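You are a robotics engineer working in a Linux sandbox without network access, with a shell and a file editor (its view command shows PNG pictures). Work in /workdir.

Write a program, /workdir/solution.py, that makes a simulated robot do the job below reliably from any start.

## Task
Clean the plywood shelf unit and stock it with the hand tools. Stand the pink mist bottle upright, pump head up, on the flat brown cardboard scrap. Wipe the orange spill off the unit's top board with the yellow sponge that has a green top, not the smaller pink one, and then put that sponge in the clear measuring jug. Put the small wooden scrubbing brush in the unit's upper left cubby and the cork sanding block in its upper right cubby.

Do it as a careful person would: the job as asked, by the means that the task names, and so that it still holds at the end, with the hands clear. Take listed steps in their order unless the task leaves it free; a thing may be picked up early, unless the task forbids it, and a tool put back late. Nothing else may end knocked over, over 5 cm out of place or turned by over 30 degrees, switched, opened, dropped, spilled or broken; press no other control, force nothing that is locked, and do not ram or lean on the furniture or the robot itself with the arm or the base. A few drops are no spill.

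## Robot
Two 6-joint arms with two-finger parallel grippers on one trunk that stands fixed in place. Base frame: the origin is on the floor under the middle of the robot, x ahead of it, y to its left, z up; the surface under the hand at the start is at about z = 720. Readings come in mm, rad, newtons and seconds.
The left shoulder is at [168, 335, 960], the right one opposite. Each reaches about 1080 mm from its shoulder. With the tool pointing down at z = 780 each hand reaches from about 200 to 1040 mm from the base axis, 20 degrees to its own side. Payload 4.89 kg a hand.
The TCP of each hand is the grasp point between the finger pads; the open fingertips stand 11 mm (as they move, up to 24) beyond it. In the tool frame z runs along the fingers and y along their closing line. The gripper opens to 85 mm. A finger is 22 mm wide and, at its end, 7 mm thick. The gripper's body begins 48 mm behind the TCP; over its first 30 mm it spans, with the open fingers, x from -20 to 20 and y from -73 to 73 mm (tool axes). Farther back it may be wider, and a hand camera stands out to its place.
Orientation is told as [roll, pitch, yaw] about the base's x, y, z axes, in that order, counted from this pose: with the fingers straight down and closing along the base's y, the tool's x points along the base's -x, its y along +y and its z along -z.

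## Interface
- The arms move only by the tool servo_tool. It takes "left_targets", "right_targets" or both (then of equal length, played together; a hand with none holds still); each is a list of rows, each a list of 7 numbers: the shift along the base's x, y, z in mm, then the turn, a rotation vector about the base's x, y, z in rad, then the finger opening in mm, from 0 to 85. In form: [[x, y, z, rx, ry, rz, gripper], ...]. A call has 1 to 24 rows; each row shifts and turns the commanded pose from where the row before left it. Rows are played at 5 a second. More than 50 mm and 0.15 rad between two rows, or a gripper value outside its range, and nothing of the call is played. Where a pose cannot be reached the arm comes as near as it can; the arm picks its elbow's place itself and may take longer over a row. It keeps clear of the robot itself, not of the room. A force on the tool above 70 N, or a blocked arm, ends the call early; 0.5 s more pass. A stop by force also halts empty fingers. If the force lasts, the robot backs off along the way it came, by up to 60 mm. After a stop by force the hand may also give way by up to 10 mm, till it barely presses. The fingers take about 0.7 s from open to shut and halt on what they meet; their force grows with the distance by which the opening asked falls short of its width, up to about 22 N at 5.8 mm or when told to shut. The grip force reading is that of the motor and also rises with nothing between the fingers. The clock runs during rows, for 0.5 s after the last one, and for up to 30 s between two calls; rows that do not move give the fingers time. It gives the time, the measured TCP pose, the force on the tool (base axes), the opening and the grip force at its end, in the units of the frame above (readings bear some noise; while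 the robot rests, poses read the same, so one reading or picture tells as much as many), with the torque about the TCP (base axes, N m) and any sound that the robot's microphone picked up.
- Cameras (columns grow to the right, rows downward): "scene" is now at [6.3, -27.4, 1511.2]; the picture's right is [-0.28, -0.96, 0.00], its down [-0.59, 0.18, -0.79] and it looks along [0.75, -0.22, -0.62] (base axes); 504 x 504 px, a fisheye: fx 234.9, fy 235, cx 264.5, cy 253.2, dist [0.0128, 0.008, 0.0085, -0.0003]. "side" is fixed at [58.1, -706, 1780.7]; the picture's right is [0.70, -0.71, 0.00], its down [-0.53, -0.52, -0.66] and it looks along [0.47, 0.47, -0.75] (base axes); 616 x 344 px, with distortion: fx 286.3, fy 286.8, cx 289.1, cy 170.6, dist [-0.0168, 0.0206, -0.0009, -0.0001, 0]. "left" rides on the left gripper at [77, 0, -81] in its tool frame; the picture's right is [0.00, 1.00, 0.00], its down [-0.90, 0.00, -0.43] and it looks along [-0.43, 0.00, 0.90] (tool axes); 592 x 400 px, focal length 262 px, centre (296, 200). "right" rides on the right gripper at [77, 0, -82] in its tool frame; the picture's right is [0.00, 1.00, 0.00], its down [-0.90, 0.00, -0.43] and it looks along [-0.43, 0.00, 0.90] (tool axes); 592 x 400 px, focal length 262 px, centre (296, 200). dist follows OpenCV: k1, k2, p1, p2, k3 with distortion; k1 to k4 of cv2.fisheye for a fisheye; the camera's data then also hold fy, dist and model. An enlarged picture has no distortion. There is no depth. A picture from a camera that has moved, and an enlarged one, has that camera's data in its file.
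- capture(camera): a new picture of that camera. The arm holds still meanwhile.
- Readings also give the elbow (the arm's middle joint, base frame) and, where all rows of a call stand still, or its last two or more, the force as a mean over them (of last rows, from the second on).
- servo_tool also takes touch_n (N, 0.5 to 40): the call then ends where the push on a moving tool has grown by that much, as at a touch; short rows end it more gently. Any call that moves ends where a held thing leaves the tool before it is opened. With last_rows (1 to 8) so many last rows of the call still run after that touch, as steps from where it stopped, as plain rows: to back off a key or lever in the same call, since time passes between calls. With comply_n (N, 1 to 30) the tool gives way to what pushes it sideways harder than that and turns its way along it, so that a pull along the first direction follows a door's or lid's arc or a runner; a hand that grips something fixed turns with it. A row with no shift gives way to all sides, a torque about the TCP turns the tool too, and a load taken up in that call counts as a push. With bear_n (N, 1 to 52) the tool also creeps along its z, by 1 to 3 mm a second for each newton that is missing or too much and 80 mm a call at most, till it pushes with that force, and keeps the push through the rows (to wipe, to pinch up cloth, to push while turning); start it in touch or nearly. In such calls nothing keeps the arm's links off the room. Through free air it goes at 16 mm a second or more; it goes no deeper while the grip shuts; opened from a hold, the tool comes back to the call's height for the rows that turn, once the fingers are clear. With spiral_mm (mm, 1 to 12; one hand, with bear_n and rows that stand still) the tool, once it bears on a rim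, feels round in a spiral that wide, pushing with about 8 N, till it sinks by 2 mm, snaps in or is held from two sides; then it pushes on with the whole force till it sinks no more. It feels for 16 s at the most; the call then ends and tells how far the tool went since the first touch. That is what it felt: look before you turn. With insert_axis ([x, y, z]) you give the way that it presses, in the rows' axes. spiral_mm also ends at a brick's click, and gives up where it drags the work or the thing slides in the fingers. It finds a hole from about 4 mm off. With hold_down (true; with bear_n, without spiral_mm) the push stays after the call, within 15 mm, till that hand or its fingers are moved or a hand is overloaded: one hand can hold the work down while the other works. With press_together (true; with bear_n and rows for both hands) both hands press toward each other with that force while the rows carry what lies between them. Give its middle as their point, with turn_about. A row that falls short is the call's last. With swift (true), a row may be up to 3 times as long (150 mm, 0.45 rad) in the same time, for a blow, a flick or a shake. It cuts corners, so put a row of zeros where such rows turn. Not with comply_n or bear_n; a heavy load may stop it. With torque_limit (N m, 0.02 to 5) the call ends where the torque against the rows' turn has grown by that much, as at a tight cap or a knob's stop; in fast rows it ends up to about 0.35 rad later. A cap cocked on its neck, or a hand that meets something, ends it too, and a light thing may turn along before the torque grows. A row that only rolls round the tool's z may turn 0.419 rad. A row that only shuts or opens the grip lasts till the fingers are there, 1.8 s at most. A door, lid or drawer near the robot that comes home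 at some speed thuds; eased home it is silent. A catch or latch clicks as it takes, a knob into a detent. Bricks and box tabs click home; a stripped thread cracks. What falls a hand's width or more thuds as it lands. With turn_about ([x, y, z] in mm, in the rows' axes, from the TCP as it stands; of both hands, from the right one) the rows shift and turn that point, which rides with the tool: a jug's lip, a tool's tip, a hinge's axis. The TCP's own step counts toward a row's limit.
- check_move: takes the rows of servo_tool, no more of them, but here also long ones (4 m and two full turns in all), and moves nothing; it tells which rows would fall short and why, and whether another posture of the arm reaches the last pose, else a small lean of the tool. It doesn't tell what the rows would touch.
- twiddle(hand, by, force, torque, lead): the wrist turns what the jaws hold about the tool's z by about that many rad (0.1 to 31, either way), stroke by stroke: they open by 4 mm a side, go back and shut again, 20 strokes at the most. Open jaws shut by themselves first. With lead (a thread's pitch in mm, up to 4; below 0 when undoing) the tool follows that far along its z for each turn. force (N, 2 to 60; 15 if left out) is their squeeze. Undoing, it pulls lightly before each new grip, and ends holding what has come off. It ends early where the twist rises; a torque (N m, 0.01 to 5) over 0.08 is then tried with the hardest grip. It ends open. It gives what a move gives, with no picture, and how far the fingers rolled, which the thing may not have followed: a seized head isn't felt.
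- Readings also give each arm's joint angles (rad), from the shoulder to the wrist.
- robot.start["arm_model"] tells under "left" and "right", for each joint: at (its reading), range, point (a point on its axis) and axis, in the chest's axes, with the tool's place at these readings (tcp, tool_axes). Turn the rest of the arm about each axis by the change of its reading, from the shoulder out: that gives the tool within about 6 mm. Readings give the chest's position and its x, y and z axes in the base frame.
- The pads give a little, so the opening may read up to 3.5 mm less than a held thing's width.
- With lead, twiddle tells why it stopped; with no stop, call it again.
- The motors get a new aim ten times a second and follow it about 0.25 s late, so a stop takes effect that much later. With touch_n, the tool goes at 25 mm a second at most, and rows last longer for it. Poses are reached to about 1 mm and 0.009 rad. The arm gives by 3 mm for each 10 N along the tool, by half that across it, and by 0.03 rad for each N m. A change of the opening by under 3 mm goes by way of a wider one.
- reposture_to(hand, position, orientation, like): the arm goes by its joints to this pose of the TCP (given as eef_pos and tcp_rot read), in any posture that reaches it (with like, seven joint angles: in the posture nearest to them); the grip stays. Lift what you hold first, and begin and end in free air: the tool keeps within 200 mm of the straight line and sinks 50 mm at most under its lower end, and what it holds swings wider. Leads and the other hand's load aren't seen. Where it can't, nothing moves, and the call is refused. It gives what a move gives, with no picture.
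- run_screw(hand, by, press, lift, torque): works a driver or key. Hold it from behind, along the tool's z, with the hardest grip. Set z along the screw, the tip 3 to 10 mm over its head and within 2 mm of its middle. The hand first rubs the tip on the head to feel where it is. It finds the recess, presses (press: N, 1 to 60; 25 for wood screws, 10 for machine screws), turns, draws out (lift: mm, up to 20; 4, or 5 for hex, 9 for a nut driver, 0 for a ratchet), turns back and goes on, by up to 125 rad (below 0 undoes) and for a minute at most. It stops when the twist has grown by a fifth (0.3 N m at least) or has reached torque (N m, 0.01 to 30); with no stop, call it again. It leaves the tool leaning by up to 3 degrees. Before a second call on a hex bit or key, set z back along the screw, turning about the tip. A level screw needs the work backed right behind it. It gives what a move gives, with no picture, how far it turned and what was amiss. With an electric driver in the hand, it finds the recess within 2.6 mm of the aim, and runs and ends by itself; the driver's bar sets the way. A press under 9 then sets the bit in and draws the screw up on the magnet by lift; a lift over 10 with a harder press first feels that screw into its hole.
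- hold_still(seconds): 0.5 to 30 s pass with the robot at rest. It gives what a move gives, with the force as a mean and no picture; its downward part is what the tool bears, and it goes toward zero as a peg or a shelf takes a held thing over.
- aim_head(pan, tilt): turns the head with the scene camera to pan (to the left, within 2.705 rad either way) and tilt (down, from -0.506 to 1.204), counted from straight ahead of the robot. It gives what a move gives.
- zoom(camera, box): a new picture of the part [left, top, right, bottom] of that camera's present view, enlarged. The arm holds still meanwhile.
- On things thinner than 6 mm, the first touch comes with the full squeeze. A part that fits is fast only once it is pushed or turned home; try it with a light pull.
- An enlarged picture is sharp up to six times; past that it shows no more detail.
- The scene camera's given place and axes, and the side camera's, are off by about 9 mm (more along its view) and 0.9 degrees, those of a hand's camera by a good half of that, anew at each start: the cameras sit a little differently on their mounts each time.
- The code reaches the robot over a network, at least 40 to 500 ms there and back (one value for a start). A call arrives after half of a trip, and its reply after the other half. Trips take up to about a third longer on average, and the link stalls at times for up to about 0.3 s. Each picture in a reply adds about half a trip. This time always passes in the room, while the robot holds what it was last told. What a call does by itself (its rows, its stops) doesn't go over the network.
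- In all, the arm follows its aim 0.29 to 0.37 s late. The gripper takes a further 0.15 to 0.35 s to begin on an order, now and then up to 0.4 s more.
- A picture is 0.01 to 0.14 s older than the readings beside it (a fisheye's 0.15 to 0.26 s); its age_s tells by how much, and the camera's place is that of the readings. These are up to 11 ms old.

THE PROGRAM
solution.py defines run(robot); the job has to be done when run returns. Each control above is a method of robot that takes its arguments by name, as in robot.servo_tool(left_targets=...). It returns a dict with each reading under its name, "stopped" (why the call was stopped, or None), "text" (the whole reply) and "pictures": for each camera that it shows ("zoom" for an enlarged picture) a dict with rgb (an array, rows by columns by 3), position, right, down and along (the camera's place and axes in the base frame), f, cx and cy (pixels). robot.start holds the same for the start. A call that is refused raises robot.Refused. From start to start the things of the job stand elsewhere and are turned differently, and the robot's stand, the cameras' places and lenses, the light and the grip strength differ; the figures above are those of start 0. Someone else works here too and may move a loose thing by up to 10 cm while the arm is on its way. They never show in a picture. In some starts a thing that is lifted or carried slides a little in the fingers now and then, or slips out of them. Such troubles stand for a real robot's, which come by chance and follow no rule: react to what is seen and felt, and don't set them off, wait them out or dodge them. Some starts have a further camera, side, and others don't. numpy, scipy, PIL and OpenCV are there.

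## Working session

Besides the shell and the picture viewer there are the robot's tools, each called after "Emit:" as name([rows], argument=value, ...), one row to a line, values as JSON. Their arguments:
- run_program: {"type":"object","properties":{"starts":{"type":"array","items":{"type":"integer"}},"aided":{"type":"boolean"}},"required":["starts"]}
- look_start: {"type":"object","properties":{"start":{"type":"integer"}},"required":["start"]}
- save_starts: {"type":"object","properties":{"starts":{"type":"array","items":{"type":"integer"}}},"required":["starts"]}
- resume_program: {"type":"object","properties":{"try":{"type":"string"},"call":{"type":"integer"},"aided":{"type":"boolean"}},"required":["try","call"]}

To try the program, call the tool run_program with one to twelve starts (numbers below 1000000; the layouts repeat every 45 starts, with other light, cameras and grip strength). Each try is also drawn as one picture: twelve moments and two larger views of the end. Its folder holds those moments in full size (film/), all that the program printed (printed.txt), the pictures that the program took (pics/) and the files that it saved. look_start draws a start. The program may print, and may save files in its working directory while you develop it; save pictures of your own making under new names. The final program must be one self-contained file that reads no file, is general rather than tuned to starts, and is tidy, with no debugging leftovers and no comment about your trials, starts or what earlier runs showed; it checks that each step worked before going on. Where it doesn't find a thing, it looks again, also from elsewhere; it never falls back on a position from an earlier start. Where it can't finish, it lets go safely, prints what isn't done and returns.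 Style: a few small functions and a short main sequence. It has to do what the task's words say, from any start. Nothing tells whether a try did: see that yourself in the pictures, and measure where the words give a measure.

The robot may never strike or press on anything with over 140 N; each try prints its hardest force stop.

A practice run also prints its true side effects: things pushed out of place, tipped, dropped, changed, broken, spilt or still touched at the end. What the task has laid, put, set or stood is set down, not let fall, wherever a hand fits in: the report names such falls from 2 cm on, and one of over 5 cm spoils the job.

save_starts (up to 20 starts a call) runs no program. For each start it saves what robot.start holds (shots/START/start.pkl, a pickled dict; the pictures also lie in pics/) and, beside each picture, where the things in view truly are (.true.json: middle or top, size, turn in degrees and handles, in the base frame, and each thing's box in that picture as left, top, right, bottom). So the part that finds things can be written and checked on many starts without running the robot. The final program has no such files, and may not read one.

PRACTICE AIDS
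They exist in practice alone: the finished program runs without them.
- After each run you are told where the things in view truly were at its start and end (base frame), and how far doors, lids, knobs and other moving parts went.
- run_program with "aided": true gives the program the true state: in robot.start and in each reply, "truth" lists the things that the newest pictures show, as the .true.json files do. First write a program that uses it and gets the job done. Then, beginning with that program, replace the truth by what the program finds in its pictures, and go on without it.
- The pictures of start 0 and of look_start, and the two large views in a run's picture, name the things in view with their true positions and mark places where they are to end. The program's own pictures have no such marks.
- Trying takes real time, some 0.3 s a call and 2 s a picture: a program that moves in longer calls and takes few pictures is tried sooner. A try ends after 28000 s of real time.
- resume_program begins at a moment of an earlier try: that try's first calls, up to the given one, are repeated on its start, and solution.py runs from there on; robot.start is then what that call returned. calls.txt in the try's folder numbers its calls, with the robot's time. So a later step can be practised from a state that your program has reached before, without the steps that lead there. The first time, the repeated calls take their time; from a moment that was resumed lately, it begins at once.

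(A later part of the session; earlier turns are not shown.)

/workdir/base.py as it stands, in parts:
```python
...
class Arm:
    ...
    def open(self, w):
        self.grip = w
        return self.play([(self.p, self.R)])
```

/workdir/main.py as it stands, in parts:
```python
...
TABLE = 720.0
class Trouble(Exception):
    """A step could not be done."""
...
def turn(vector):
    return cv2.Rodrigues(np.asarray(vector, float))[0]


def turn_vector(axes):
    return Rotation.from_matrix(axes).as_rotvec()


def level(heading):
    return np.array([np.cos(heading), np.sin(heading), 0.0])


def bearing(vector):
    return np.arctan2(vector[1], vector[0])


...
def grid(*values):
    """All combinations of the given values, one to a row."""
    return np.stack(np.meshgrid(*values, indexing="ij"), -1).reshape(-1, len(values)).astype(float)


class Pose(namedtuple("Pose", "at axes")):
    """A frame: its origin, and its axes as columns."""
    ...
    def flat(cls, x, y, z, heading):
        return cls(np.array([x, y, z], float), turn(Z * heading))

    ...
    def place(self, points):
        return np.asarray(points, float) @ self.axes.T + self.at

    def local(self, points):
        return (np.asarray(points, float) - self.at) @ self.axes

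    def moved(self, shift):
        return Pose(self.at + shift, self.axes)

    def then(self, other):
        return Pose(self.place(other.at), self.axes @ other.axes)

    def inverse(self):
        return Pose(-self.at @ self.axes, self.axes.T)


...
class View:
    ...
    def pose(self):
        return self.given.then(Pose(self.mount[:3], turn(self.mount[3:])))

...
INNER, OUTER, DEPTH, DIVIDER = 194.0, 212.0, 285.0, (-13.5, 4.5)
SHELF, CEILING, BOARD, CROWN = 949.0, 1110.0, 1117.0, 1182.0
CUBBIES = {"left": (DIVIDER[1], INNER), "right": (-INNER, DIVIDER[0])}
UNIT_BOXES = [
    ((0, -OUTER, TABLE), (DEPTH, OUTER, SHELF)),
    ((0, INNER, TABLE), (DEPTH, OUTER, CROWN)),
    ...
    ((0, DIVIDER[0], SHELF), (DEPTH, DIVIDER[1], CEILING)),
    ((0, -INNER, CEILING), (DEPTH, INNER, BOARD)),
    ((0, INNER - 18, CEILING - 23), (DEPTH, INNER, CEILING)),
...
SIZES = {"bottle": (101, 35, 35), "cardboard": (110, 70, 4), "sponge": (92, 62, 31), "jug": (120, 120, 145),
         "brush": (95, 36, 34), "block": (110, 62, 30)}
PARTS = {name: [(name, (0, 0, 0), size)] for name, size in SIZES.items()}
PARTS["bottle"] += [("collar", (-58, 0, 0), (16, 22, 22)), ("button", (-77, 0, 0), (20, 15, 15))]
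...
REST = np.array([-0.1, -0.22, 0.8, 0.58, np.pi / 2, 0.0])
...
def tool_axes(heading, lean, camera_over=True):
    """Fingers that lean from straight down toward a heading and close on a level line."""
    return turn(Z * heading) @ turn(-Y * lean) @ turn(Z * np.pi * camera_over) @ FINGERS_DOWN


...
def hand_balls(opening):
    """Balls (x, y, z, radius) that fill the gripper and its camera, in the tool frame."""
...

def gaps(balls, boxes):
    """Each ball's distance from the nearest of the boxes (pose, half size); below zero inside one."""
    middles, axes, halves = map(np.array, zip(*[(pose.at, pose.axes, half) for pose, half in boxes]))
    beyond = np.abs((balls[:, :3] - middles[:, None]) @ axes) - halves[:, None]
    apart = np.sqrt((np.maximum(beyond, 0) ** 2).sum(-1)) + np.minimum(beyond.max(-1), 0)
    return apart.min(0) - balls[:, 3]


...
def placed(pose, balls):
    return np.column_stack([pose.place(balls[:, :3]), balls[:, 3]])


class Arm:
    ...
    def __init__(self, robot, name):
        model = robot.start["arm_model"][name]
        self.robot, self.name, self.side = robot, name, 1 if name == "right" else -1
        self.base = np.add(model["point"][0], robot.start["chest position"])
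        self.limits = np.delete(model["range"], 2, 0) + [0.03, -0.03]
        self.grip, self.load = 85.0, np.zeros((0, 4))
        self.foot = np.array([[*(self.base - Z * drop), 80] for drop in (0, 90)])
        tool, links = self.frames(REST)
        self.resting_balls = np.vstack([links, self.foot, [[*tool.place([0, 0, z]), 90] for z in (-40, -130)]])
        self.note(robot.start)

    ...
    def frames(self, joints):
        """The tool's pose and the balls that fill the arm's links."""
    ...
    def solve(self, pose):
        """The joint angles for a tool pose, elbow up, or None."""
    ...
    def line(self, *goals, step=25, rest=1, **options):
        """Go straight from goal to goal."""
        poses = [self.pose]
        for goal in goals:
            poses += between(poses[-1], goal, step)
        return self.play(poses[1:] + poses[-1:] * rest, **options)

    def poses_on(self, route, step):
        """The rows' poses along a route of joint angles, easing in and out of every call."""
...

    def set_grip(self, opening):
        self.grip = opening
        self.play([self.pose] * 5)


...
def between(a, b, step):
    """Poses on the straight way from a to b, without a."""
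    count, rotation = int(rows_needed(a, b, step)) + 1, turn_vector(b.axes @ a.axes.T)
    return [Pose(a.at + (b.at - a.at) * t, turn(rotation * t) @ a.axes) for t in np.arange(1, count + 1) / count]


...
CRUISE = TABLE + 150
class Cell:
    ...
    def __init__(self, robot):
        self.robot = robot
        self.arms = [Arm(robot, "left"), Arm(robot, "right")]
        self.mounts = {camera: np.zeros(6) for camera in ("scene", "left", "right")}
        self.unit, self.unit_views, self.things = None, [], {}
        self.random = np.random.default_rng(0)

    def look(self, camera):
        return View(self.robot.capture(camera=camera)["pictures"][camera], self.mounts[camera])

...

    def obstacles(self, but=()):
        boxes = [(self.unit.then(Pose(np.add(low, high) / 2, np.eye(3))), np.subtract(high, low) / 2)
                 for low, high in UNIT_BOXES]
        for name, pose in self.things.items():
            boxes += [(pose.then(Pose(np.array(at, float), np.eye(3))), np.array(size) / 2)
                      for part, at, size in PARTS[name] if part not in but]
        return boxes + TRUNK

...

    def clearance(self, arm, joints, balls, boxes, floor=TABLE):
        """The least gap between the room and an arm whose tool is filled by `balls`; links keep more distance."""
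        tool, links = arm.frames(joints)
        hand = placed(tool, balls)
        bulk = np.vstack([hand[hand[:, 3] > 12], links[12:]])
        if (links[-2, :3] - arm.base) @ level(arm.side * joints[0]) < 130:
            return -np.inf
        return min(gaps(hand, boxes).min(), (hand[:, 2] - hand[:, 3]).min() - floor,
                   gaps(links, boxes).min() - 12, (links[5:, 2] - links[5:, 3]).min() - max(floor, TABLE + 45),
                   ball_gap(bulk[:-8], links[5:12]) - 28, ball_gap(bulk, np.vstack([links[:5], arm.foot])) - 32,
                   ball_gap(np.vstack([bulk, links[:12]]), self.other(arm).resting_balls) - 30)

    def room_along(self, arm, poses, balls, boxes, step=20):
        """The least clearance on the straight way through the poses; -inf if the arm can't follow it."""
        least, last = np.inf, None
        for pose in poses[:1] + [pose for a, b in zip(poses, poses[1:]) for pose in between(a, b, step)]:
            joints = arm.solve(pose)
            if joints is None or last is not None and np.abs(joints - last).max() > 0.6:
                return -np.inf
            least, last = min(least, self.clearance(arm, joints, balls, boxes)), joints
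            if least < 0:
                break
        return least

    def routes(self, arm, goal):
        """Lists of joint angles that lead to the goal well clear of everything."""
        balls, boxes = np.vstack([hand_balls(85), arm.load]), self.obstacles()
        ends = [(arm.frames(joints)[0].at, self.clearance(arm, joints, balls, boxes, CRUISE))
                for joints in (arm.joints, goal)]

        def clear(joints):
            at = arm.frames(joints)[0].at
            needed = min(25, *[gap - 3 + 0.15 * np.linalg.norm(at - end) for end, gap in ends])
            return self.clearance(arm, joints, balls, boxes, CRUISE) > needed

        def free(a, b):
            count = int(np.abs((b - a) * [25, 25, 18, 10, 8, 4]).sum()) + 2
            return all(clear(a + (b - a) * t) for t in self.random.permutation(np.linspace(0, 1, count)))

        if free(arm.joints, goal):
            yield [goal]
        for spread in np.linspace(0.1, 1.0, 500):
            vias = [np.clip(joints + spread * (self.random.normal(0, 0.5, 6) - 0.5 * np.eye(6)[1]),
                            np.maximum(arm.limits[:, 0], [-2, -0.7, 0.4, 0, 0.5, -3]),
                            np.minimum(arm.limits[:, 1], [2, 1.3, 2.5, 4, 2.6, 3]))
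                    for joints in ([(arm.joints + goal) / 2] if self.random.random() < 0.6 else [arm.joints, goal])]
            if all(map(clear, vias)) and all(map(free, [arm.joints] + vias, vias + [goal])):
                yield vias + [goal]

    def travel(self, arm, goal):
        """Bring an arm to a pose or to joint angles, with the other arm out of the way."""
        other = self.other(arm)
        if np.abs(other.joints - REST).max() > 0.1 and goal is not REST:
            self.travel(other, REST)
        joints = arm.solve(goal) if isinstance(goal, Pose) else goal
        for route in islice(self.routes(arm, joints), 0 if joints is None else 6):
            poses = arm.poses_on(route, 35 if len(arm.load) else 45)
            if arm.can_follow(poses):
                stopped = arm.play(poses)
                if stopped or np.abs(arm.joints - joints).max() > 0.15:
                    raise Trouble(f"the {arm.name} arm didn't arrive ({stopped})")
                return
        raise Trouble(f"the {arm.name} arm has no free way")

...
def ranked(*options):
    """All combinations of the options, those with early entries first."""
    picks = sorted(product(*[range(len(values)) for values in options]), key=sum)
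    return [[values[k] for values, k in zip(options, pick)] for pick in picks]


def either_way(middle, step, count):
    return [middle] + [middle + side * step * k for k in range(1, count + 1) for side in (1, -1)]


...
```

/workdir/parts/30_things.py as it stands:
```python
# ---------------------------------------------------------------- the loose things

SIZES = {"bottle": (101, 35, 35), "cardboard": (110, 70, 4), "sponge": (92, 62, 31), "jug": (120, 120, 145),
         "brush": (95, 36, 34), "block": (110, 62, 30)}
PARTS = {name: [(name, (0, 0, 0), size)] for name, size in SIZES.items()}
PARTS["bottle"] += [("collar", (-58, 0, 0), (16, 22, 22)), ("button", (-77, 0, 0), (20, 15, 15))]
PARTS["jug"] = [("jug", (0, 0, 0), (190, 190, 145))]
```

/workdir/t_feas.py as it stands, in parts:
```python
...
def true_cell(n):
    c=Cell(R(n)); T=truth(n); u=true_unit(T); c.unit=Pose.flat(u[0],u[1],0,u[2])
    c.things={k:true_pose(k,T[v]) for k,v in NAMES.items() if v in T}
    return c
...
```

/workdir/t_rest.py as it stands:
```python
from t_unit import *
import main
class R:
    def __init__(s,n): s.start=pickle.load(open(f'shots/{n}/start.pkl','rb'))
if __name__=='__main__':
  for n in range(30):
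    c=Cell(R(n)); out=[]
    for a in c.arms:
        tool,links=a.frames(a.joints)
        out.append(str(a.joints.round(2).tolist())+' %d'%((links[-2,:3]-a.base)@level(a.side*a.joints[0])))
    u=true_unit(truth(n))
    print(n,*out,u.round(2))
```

View /tmp/m.png

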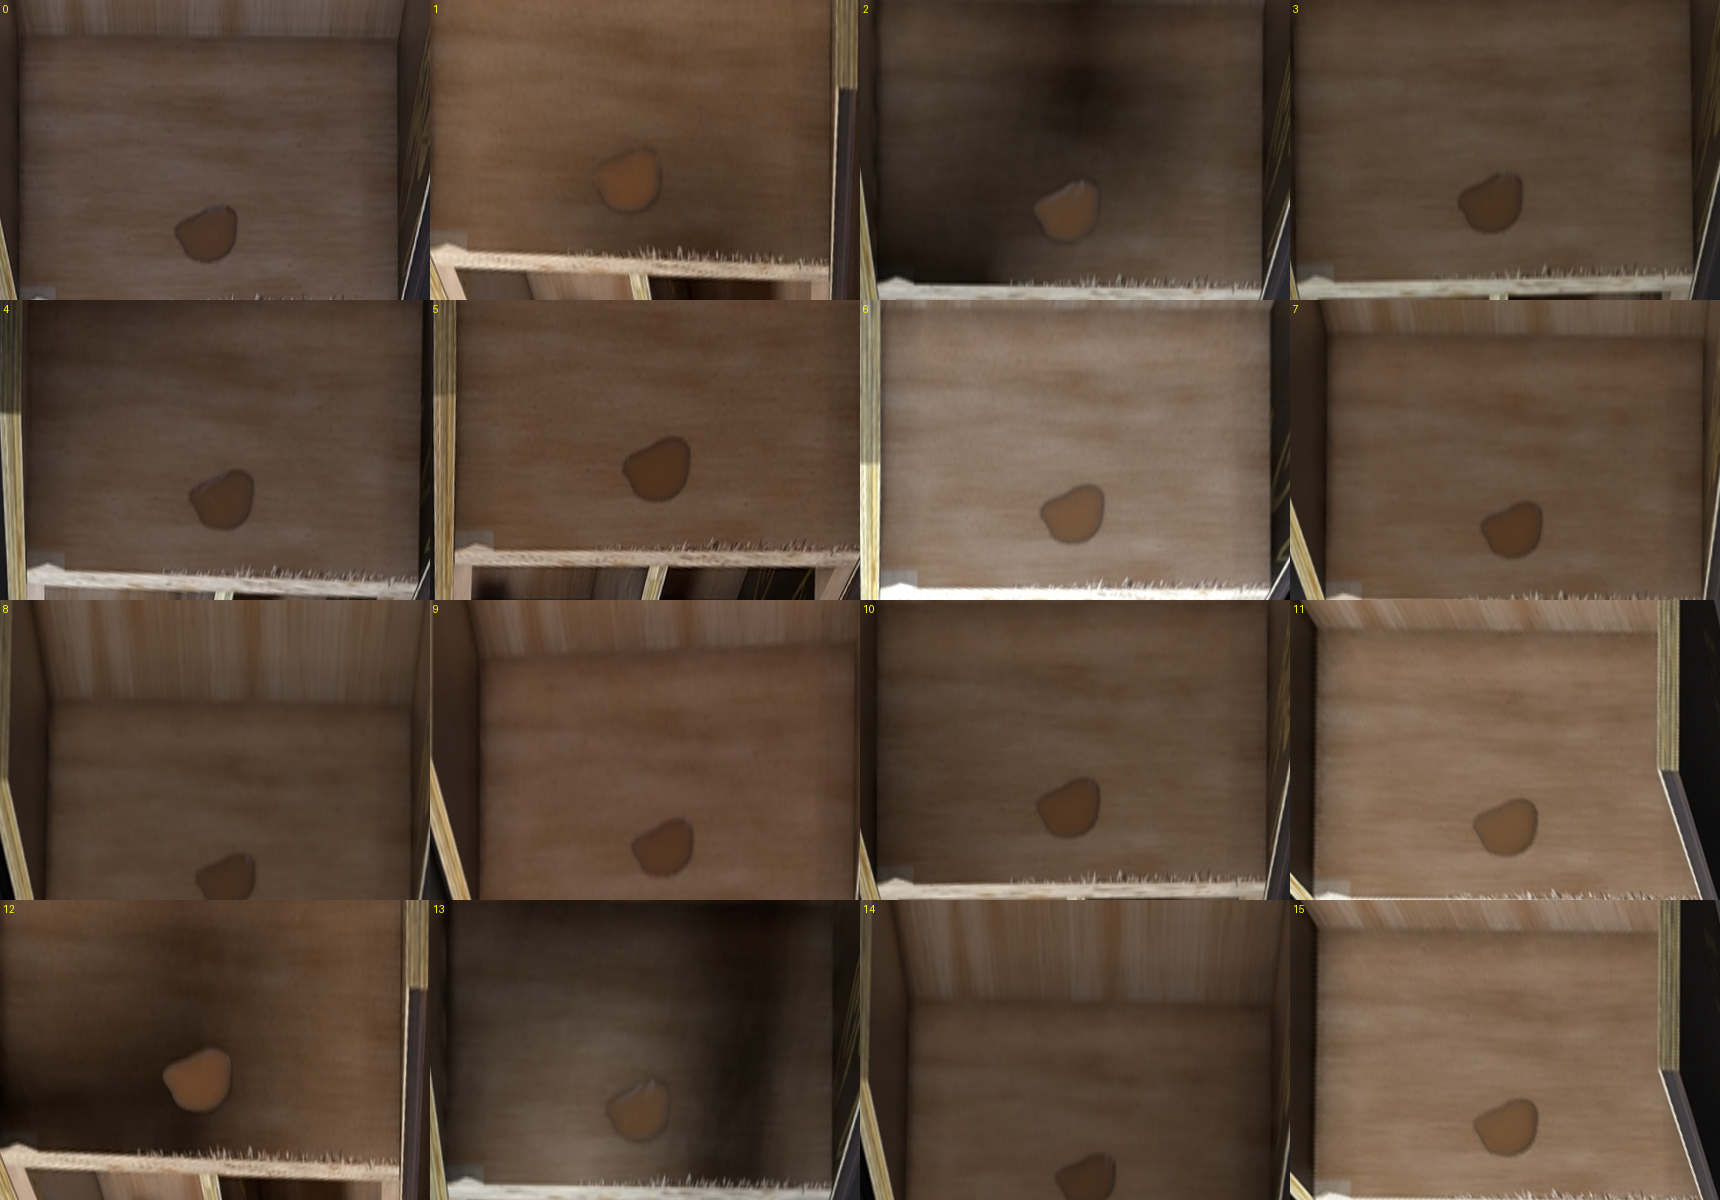

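```bash
cd /workdir && python3 - <<'E'
p='parts/20_unit.py'; s=open(p).read()
s=s.replace("""UNIT_BOXES = [
    ((0, -OUTER, TABLE), (DEPTH, OUTER, SHELF)),""","""# What the hand keeps clear of. Surfaces that things lie on count as lower than they are, so that it may come near.
SUNK = 7.0
UNIT_BOXES = [
    ((0, -OUTER, TABLE), (DEPTH, OUTER, SHELF - SUNK)),""")
s=s.replace("((0, -INNER, CEILING), (DEPTH, INNER, BOARD)),","((0, -INNER, CEILING), (DEPTH, INNER, BOARD - SUNK)),")
open(p,'w').write(s)

p='parts/40_arm.py'; s=open(p).read()
s=s.replace("self.grip, self.load = 85.0, np.zeros((0, 4))","self.grip, self.held, self.trail = 85.0, None, []")
s=s.replace('''        poses = [self.pose]
        for goal in goals:
            poses += between(poses[-1], goal, step)
        return self.play(poses[1:] + poses[-1:] * rest, **options)
''','''        poses = [self.pose]
        for goal in goals:
            poses += between(poses[-1], goal, step)
        self.trail += [self.pose, *goals[:-1]]
        return self.play(poses[1:] + poses[-1:] * rest, **options)
''')
s=s.replace('''    def set_grip(self, opening):''','''    def balls(self):
        """Balls that fill the hand and what it holds."""
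        return hand_balls(85) if self.held is None else laden(*self.held)

    def set_grip(self, opening):''')
s=s.replace('''def gaps(balls, boxes):''','''def laden(name, grip):
    """Balls that fill the hand and a thing that it holds."""
    radius = min(SIZES[name]) / 2
    spans = [np.linspace(radius - size / 2, size / 2 - radius, int(size / radius) - 1) for size in SIZES[name]]
    middles = grip.local(grid(*spans))
    return np.vstack([hand_balls(wide_for(name)), np.column_stack([middles, np.full(len(middles), radius)])])


def wide_for(name):
    return min(85, SIZES[name][1] + 18)


def gaps(balls, boxes):''')
open(p,'w').write(s)

p='parts/50_cell.py'; s=open(p).read()
s=s.replace("np.vstack([hand_balls(85), arm.load])","arm.balls()").replace("35 if len(arm.load) else 45","35 if arm.held else 45")
s=s.replace("def clearance(self, arm, joints, balls, boxes, floor=TABLE):","def clearance(self, arm, joints, balls, boxes, floor=TABLE - SUNK):")
s=s.replace("""                stopped = arm.play(poses)
""","""                arm.trail = []
                stopped = arm.play(poses)
""")
open(p,'w').write(s)
E
cat > parts/70_plans.py <<'E'
# ---------------------------------------------------------------- planning grips and ways
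# A grip is the tool's pose in the thing's frame. A way is a list of the thing's poses, from free air to its place.

UPRIGHT = turn(Y * np.pi / 2)


def backed(pose, by):
    return pose.moved(-by * pose.axes[:, 2])


def grips_on(name, offsets, leans, camera_over=(False,)):
    """Grips across a lying thing, `offset` short of its middle, with the fingertips just over what it lies on."""
    fingers = hand_balls(GRIPPED[name])
    fingers = fingers[fingers[:, 2] > 0]
    grips = []
    for offset, lean, over in ranked(offsets, leans, camera_over):
        axes = tool_axes(0, lean, over)
        height = 4 - (fingers[:, :3] @ axes[2] - fingers[:, 3]).min()
        grips.append(Pose(np.array([-offset, 0, height - SIZES[name][2] / 2]), axes))
    return grips


def faces(name, pose):
    """The poses in which a thing fills the same space."""
    if name != "bottle":
        return [pose, Pose(pose.at, pose.axes @ turn(Z * np.pi))]
    return [Pose(pose.at, turn(Z * angle) @ pose.axes) for angle in (np.arange(0, 6.2, 0.52) if stands(pose) else [0])]


def way_in(name, pose, grip):
    """The tool's poses from free air to its grip on a thing."""
    grasp = pose.then(grip)
    balls = placed(backed(grasp, 150), laden(name, grip))
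    rise = max(0, CRUISE + 20 - (balls[:, 2] - balls[:, 3]).min())
    return [backed(grasp, 150).moved(Z * rise), backed(grasp, 60), grasp]


def best(options, room, enough, least):
    """The first option with enough room, else the roomiest that has the least room needed, else None."""
    choice = None
    for option in options:
        gap = room(option)
        if gap >= enough:
            return option
        if gap > least:
            choice, least = option, gap
    return choice


def grasp_for(cell, name, pose, holds):
    """Of the holds (arm, grip), one with room to take the thing at this pose: the arm, the grip and the thing's face."""
    def room(option):
        arm, grip, face = option
        return cell.room_along(arm, way_in(name, face, grip), hand_balls(wide_for(name)), cell.obstacles(but=name))

    return best([(*hold, face) for hold in holds for face in faces(name, pose)], room, 10, 5)


def way_for(cell, name, arm, grip, ways):
    """Of the ways, one with room for the arm to carry the thing along it."""
    def room(way):
        return cell.room_along(arm, [pose.then(grip) for pose in way], laden(name, grip), cell.obstacles(but=name))

    return best(ways, room, 8, 3)


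def headings_from(arm, at):
    return either_way(bearing(at - arm.base), 0.52, 6)


def ways_down(name, at, attitude, headings, short=0):
    """Ways that set a thing down on a spot from above; they begin `short` of it, from where the hand can see it."""
    rest = at + Z * (np.abs(attitude[2]) @ SIZES[name] / 2)
    return [[Pose(rest + shift, turn(Z * heading) @ attitude)
             for shift in (Z * (CRUISE - TABLE + 25) + short * level(heading), Z * 60, Z * 12)] for heading in headings]


def ways_onto_cardboard(cell, arm):
    at = cell.things["cardboard"].at + Z * SIZES["cardboard"][2] / 2
    return ways_down("bottle", at, UPRIGHT, np.add(headings_from(arm, at), np.pi), 110)


def ways_into_cubby(cell, name, side):
    rest = np.array([SIZES[name][0] / 2 + 16, np.mean(CUBBIES[side]), SHELF + SIZES[name][2] / 2])
    return [[cell.unit.then(Pose.flat(*(rest + Y * aside - back * level(yaw) + Z * up), yaw))
             for back, up in ((190, 40), (90, 24), (30, 12), (0, 7))]
            for yaw, aside in ranked(either_way(0, 0.17, 3), either_way(0, 8, 1))]


def ways_over_spill(cell, arm):
    """Strokes across the spill, there and back in lanes that overlap."""
    low, high = cell.spill.min(0), cell.spill.max(0)
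    lanes = np.linspace(low[0] + 5, high[0] - 15, int((high[0] - low[0]) / 30) + 1)
    ends = np.clip([low[1] - 45, high[1] + 45], 85 - INNER, INNER - 85)[::arm.side]
    points = [(lane, end, BOARD + 30) for lane in lanes for end in (*ends, ends[0])]
    points.insert(0, np.add(points[0], (-60, 0, 70)))
    return [[cell.unit.then(Pose.flat(*(point + 20 * level(yaw)), yaw)) for point in points]
            for yaw in either_way(0, 0.22, 4)]


def ways_over_jug(cell, arm):
    """Ways that bring the sponge, hanging by one end, to just over the jug's mouth."""
    mouth = cell.things["jug"].at + Z * SIZES["jug"][2] / 2
    return [[Pose(mouth + shift, turn(Z * heading) @ turn(Y * 1.2)) for shift in (Z * 130 - 90 * level(heading), Z * 70)]
            for heading in headings_from(arm, mouth)]


def free_spots(cell, name):
    """Bare places on the table before the unit, the nearest to the thing first."""
    spots = cell.unit.place(grid([-190, -260, -330, -400, -460], np.arange(-280, 281, 70), [TABLE]))
    spots = spots[gaps(np.column_stack([spots, np.full(len(spots), 65)]), cell.obstacles(but=name)) > 15]
    return sorted(spots, key=lambda spot: np.linalg.norm(spot - cell.things[name].at))
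E
cat > parts/80_moves.py <<'E'
# ---------------------------------------------------------------- picking up and setting down

def must(stopped, doing):
    if stopped:
        raise Trouble(f"{doing}: {stopped}")


def check_hold(arm):
    name = arm.held[0]
    if not 0.55 * GRIPPED[name] < arm.opening < GRIPPED[name] + 14:
        raise Trouble(f"the {name} isn't in the fingers (they are {arm.opening:.0f} mm apart)")


def withdraw(arm):
    """Go back the way that the hand came since it left free air."""
    trail = arm.trail[::-1]
    if trail:
        arm.line(*trail)
    arm.trail = []


def grasp(cell, name, arm, grip, face):
    """Close the fingers on a thing, looking at it at each step of the way in; False if it lies otherwise than planned."""
    cell.travel(arm, way_in(name, face, grip)[0])
    arm.set_grip(wide_for(name))
    for step, tolerance in enumerate((25, 12, 8)):
        if step:
            must(arm.line(way_in(name, face, grip)[step], touch_n=10), f"reaching for the {name}")
        plan = look_again(cell, arm, name) < tolerance and grasp_for(cell, name, cell.things[name], [(arm, grip)])
        seen = plan and min(faces(name, cell.things[name]), key=lambda other: apart(face, other))
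        if not plan or not grasp_for(cell, name, seen, [(arm, grip)]):
            withdraw(arm)
            return False
        face = seen
    arm.set_grip(0)
    arm.held = name, grip
    del cell.things[name]
    check_hold(arm)
    return True


def lift(arm):
    """Raise what was just grasped and take it out to free air."""
    hover, near = arm.trail[:2]
    must(arm.line(arm.pose.moved(Z * 10), near.moved(Z * 10), hover, step=15), f"lifting the {arm.held[0]}")
    arm.trail = []
    check_hold(arm)


def carry(cell, arm, ways, target=None):
    """Take the held thing to the start of one of the ways to its place, and see that the target is still there."""
    name, grip = arm.held
    for _ in range(4):
        way = way_for(cell, name, arm, grip, ways(cell, arm))
        if way is None:
            raise Trouble(f"there is no clear way for the {name}")
        cell.travel(arm, way[0].then(grip))
        check_hold(arm)
        if target is None or look_again(cell, arm, target) < 4:
            return [pose.then(grip) for pose in way]
    raise Trouble(f"the {target} wasn't seen to stay in one place")


def touch_down(arm, force, depth=24):
    name = arm.held[0]
    stopped = arm.play(between(arm.pose, arm.pose.moved(-Z * depth), 1.2), touch_n=force)
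    check_hold(arm)
    if not stopped:
        raise Trouble(f"the {name} met nothing to rest on")


def let_go(cell, arm, opening=None):
    (name, grip), arm.held = arm.held, None
    cell.things[name] = arm.pose.then(grip.inverse())
    arm.set_grip(opening or wide_for(name))


def set_down(cell, arm, way):
    must(arm.line(*way[1:], touch_n=10), f"bringing the {arm.held[0]} to its place")
    touch_down(arm, 4)
    let_go(cell, arm)
    arm.trail.append(way[-1])
    withdraw(arm)


def move_aside(cell, name, holds):
    """Lay a thing on a spot where one of the holds can take it, since none can where it is."""
    plain = [(arm, grip) for grip in grips_on(name, [0], [0, 0.3, 0.6], [False, True]) for arm in cell.arms] + holds
    takes = [plan for hold in plain for plan in [grasp_for(cell, name, cell.things[name], [hold])] if plan]
    for spot, attitude in product(free_spots(cell, name), [np.eye(3)] + [UPRIGHT] * (name == "bottle")):
        ways = [way for way in ways_down(name, spot, attitude, either_way(bearing(spot - holds[0][0].base), 0.52, 2))
                if grasp_for(cell, name, way[-1].moved(-Z * 12), holds[:3])]
        ways = [[faces(name, pose)[k] for pose in way] for way in ways for k in range(len(faces(name, way[0])))]
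        for arm, grip, face in takes:
            if way_for(cell, name, arm, grip, ways):
                if grasp(cell, name, arm, grip, face):
                    lift(arm)
                    set_down(cell, arm, carry(cell, arm, lambda *_: ways))
                return
    raise Trouble(f"no hand has room to take the {name}")


def fetch(cell, name, grips, *uses):
    """Pick a thing up with an arm and a grip that suit all its uses (each gives ways), and return that arm."""
    for _ in range(6):
        if name not in cell.things:
            search(cell, name)
        arms = sorted(cell.arms, key=lambda arm: np.linalg.norm(uses[0](cell, arm)[0][-1].at - arm.base))
        holds = [(arm, grip) for grip in grips for arm in arms
                 if all(way_for(cell, name, arm, grip, ways(cell, arm)) for ways in uses)]
        if not holds:
            raise Trouble(f"no arm can bring the {name} to its place")
        plan = grasp_for(cell, name, cell.things[name], holds)
        if plan is None:
            move_aside(cell, name, holds)
        elif grasp(cell, name, *plan):
            lift(plan[0])
            return plan[0]
    raise Trouble(f"the {name} couldn't be picked up")
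E
cat > parts/90_job.py <<'E'
# ---------------------------------------------------------------- the job

def draw_from_wall(cell):
    """The hand is too wide for a firm grip on a bottle beside a cubby's wall: draw it aside by its shoulder."""
    holds = [(arm, grip) for grip in grips_on("bottle", [58, 61], [1.05, 1.2]) for arm in cell.arms]
    for _ in range(4):
        _, y, z = cell.unit.local(cell.things["bottle"].at)
        aside = np.mean(CUBBIES["left" if y > 0 else "right"]) - y
        if not SHELF < z < CEILING or abs(aside) < 20:
            return
        plan = grasp_for(cell, "bottle", cell.things["bottle"], holds)
        if plan and grasp(cell, "bottle", *plan):
            arm, shift = plan[0], cell.unit.axes @ [-8, 0.85 * aside, 0]
            trail = [pose.moved(shift) for pose in arm.trail]
            must(arm.line(arm.pose.moved(shift), step=5), "drawing the bottle from the wall")
            let_go(cell, arm)
            arm.trail = trail
            withdraw(arm)


def stand_bottle(cell):
    draw_from_wall(cell)
    arm = fetch(cell, "bottle", grips_on("bottle", [24], [1.05, 0.87], [False, True]), ways_onto_cardboard)
    set_down(cell, arm, carry(cell, arm, ways_onto_cardboard, "cardboard"))


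def wipe_spill(cell):
    arm = fetch(cell, "sponge", grips_on("sponge", [28], [0.85, 0.95], [True]), ways_over_spill, ways_over_jug)
    way = carry(cell, arm, ways_over_spill)
    must(arm.line(way[1]), "bringing the sponge to the board")
    touch_down(arm, 7)
    strokes = [pose.moved(Z * (arm.pose.at[2] - pose.at[2])) for pose in way[1:]]
    must(arm.line(*strokes, *strokes[::-1], step=12), "wiping")
    arm.trail = way[:2]
    withdraw(arm)
    cell.look(arm.name)


def drop_sponge(cell):
    arm = next(arm for arm in cell.arms if arm.held)
    way = carry(cell, arm, ways_over_jug, "jug")
    rim = cell.things["jug"].at[2] + SIZES["jug"][2] / 2
    must(arm.line(way[1]), "bringing the sponge to the jug")
    must(arm.line(way[1].moved(Z * (rim - 17 - way[1].at[2])), step=4, touch_n=3), "lowering the sponge into the jug")
    let_go(cell, arm, 62)
    withdraw(arm)


def stow(cell, name, side):
    def ways(cell, _):
        return ways_into_cubby(cell, name, side)

    arm = fetch(cell, name, grips_on(name, [SIZES[name][0] / 2 - 24], [0.87]), ways)
    set_down(cell, arm, carry(cell, arm, ways))
E
python3 - <<'E'
p='/workdir/parts/30_things.py'; s=open(p).read()
s=s.replace('PARTS = {name','GRIPPED = {"bottle": 35, "sponge": 23, "brush": 36, "block": 62}\nPARTS = {name')
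s+='''

def stands(pose):
    return abs(pose.axes[2, 0]) > 0.7


def apart(a, b):
    """How far the ends of a thing are from each other in two poses."""
    return np.linalg.norm(a.at - b.at) + 45 * np.linalg.norm(turn_vector(b.axes @ a.axes.T))
'''
open(p,'w').write(s)
p='/workdir/parts/50_cell.py'; s=open(p).read()
s=s.replace("def obstacles(self, but=()):","def obstacles(self, but=None):")
s=s.replace("for part, at, size in PARTS[name] if part not in but]","for part, at, size in PARTS[name] if name != but]")
s=s.replace("def room_along(self, arm, poses, balls, boxes, step=20):","def room_along(self, arm, poses, balls, boxes, step=30):")
s=s.replace("self.unit, self.unit_views, self.things = None, [], {}","self.unit, self.unit_views, self.things, self.spill = None, [], {}, None")
open(p,'w').write(s)
E
./build.sh
cat > fake.py <<'E'
"""kinematic stand-in for the robot, for checking plans offline"""
from t_feas import *
import main, traceback, sys
class Fake:
    class Refused(Exception): pass
    def check_move(s,**k): return {'text':''}
def offline(n,verbose=False):
    c=true_cell(n); c.spill=np.array([[28,-32],[84,32.]]); log=[]
    c.look=lambda cam:None
    for a in c.arms:
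        a.robot=Fake(); a.joints=REST.copy(); a.pose=a.frames(REST)[0]
        def play(poses,a=a,**o):
            if o.get('touch_n') in (4,7):
                poses=poses[:10]
            for p in poses:
                j=a.solve(p)
                if j is not None: a.joints=j
            a.pose=poses[-1]; a.opening=GRIPPED[a.held[0]] if a.held else a.grip
            return 'touch' if o.get('touch_n') in (4,7) else None
        a.play=play
    main.look_again=lambda *a:0
    main.check_hold=lambda a:None
    g0=main.__dict__.setdefault('_g0',main.grasp)
    def g(cell,name,arm,grip,face): log.append('%s:%s%.0f%s'%(name[:3],arm.name[0],np.degrees(np.arccos(-grip.axes[2,2])),'o' if grip.axes[2,0]>0 else '')); return g0(cell,name,arm,grip,face)
    main.grasp=g; t=time.time()
    for f in (main.stand_bottle,main.wipe_spill,main.drop_sponge,lambda c:main.stow(c,'brush','left'),lambda c:main.stow(c,'block','right')):
        try: f(c)
        except (Trouble,StopIteration) as e:
            log.append('!!'+str(e))
            for a in c.arms: a.held=None; a.joints=REST.copy(); a.pose=a.frames(REST)[0]; a.trail=[]
    print(n,'%.0fs'%(time.time()-t),*log,flush=True)
if __name__=='__main__':
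    for n in (map(int,sys.argv[1:]) if sys.argv[1:] else range(30)): offline(n)
E
time python3 fake.py
```

```text
0 2s bot:l69 bot:l60 spo:r49o bru:l50 blo:r50
1 3s bot:l69 bot:l60 spo:l0 spo:r54o bru:l50 blo:r50
2 2s bot:r69 bot:l60 spo:r54o bru:r50 blo:r50
3 8s bot:r69 bot:r60 spo:r49o bru:r50 blo:r50
4 2s bot:r69 bot:r60 spo:r49o bru:r50 blo:r50
5 2s bot:l69 bot:l60 spo:l49o bru:l50 blo:l50
6 2s bot:l69 bot:l60 spo:l0 spo:r49o bru:l50 blo:l0 blo:l50
7 5s bot:l69 bot:l60 spo:l49o bru:l0 bru:l50 blo:l0 blo:l50
8 2s bot:r69 bot:l60 spo:r49o bru:l50 blo:r50
9 2s bot:l69 bot:l60 spo:r54o bru:l50 blo:l0 blo:l50
10 5s bot:r69 bot:l60 spo:l0 spo:r54o bru:l50 blo:r50
11 2s bot:l69 bot:l60 !!no arm can bring the sponge to its place !! bru:l0 bru:l50 blo:l50
12 2s bot:l69 bot:l60 spo:r49o bru:r50 blo:l50
13 2s bot:l69 bot:l60 !!no hand has room to take the sponge !! bru:l50 blo:l50
14 2s bot:r69 bot:l60 spo:r49o bru:l50 blo:l0 blo:l50
15 2s bot:l69 bot:l60 spo:l0 spo:l49o bru:l0 bru:l50 blo:l50
16 1s bot:l69 bot:l60 spo:l49o bru:l50 blo:l50
17 3s bot:l69 bot:l60 spo:l0 spo:l54o bru:l50 blo:r50
18 2s bot:l69 bot:l60 spo:r54o bru:l0 bru:r50 blo:r50
19 2s bot:l69 bot:l60 spo:r49o bru:l50 blo:l0 blo:l50
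20 2s bot:l69 bot:l60 spo:l49o bru:l50 blo:l0 blo:l50
21 2s bot:l69 bot:l60 spo:l49o bru:l50 blo:l50
22 2s bot:l69 bot:l60 !!no arm can bring the sponge to its place !! bru:l17 bru:l50 blo:l0 blo:l50
23 2s bot:l69 bot:l60 !!no arm can bring the sponge to its place !! bru:l0 bru:l50 blo:l0 blo:l50
24 2s bot:l69 bot:l60 spo:r49o bru:l0 bru:l50 blo:l50
25 4s bot:l69 bot:l60 spo:l0 spo:r54o bru:l0 bru:r50 blo:l0 blo:l50
26 4s bot:l69 bot:l60 spo:r49o bru:l50 blo:l50
27 3s bot:l69 bot:l60 spo:l0 spo:l49o bru:l0 bru:l50 blo:l0 blo:l50
28 2s bot:l69 bot:l60 spo:l49o bru:l0 bru:l50 blo:l0 blo:l50
29 2s bot:l69 bot:l60 spo:l0 spo:l49o bru:l0 bru:l50 blo:l50
real	1m15.837s
user	1m15.712s
sys	0m0.104s
```

```bash
cd /workdir && python3 - <<'E'
from t_feas import *
for n in (11,22,23,13):
    c=true_cell(n); c.spill=np.array([[28,-32],[84,32.]])
    print(n,{k:v.at.round().tolist()+[round(v.heading,2)] for k,v in c.things.items() if k in('sponge','jug','block')},c.unit.at.round())
    for a in c.arms:
        for g in grips_on("sponge", [28], [0.85, 0.95], [True]):
            f=lambda ws:[round(max(-99,c.room_along(a,[p.then(g) for p in w],laden('sponge',g),c.obstacles(but='sponge')))) for w in ws]
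            print('  ',a.name,f(ways_over_spill(c,a)),f(ways_over_jug(c,a)))
E
```

```text
11 {'sponge': [444.0, -216.0, 736.0, np.float64(2.95)], 'jug': [418.0, -364.0, 792.0, np.float64(0.28)], 'block': [480.0, 159.0, 735.0, np.float64(0.68)]} [900. 187.   0.]
   left [-99, 21, -99, 21, 21, -99, 21, -99, 11] [-99, -99, -99, -99, 0, -4, -4, -4, -1, -4, -3, -4, -4]
   left [-99, 21, -99, 21, 21, -99, 19, -99, 5] [-1, -1, -99, -1, -7, -10, -3, -99, -99, -99, -99, -99, -99]
   right [-99, -99, -99, -99, -99, -99, -99, -99, -99] [26, 26, -99, 26, 26, 26, 26, 26, 26, 26, 26, 26, 26]
   right [-99, -99, -99, -99, -99, -99, -99, -99, -99] [26, 26, -99, 26, 26, 26, 26, 26, 26, 26, 26, 26, 26]
22 {'sponge': [514.0, 183.0, 736.0, np.float64(-1.68)], 'jug': [388.0, -295.0, 792.0, np.float64(-2.58)], 'block': [319.0, 98.0, 735.0, np.float64(0.59)]} [800. 187.   0.]
   left [-99, 21, -99, 21, 21, 21, 21, 11, 11] [-2, -1, -5, -1, -7, -2, -6, -3, -4, -3, -1, -2, -2]
   left [-99, 22, -99, 22, 22, 19, 19, 5, 5] [-2, 0, -5, -2, -6, -9, -5, -12, -3, -9, 0, -2, -1]
   right [-99, -99, -99, -99, -99, -99, -99, -99, -99] [26, 26, -99, 26, 26, 26, 26, 26, 26, 26, 26, 26, 26]
   right [-99, -99, -99, -99, -99, -99, -99, -99, -99] [26, 26, -99, 26, 26, 26, 26, 26, 26, 26, 26, 26, 26]
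23 {'sponge': [631.0, -41.0, 736.0, np.float64(2.82)], 'jug': [732.0, -142.0, 792.0, np.float64(-2.39)], 'block': [660.0, 95.0, 735.0, np.float64(-0.47)]} [716. 486.   0.]
   left [21, 22, -99, 21, -99, 18, -99, 1, 11] [-99, -99, -99, -99, -99, -99, -99, -99, -99, -99, -99, -99, -99]
   left [21, 21, -99, 12, -99, 10, -99, -3, 5] [-99, -99, -99, -99, -99, -99, -99, -99, -99, -99, -99, -99, -99]
   right [-99, -99, -99, -99, -99, -99, -99, -99, -99] [26, 26, 26, 26, 26, 26, 26, 26, 26, 26, 26, 26, 26]
   right [-99, -99, -99, -99, -99, -99, -99, -99, -99] [26, 26, 26, 26, 26, 26, 26, 26, 26, 26, 26, 26, 26]
13 {'sponge': [730.0, 164.0, 736.0, np.float64(-0.82)], 'jug': [871.0, 243.0, 792.0, np.float64(-0.77)], 'block': [550.0, 273.0, 735.0, np.float64(-1.15)]} [858. 557.   0.]
   left [21, 21, -99, 21, -99, -99, 22, -99, 11] [-99, -99, -99, 26, 26, 26, 26, 26, 26, 26, 26, 26, 26]
   left [21, 21, -99, 16, -99, -99, -99, -99, 5] [-99, -99, -99, 26, 26, 26, 26, 26, 26, 26, 26, 26, 26]
   right [-99, -99, -99, -99, -99, -99, -99, -99, -99] [-99, -99, -99, -99, -99, -99, -99, -99, -99, -99, -99, -99, -99]
   right [-99, -99, -99, -99, -99, -99, -99, -99, -99] [-99, -99, -99, -99, -99, -99, -99, -99, -99, -99, -99, -99, -99]
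```

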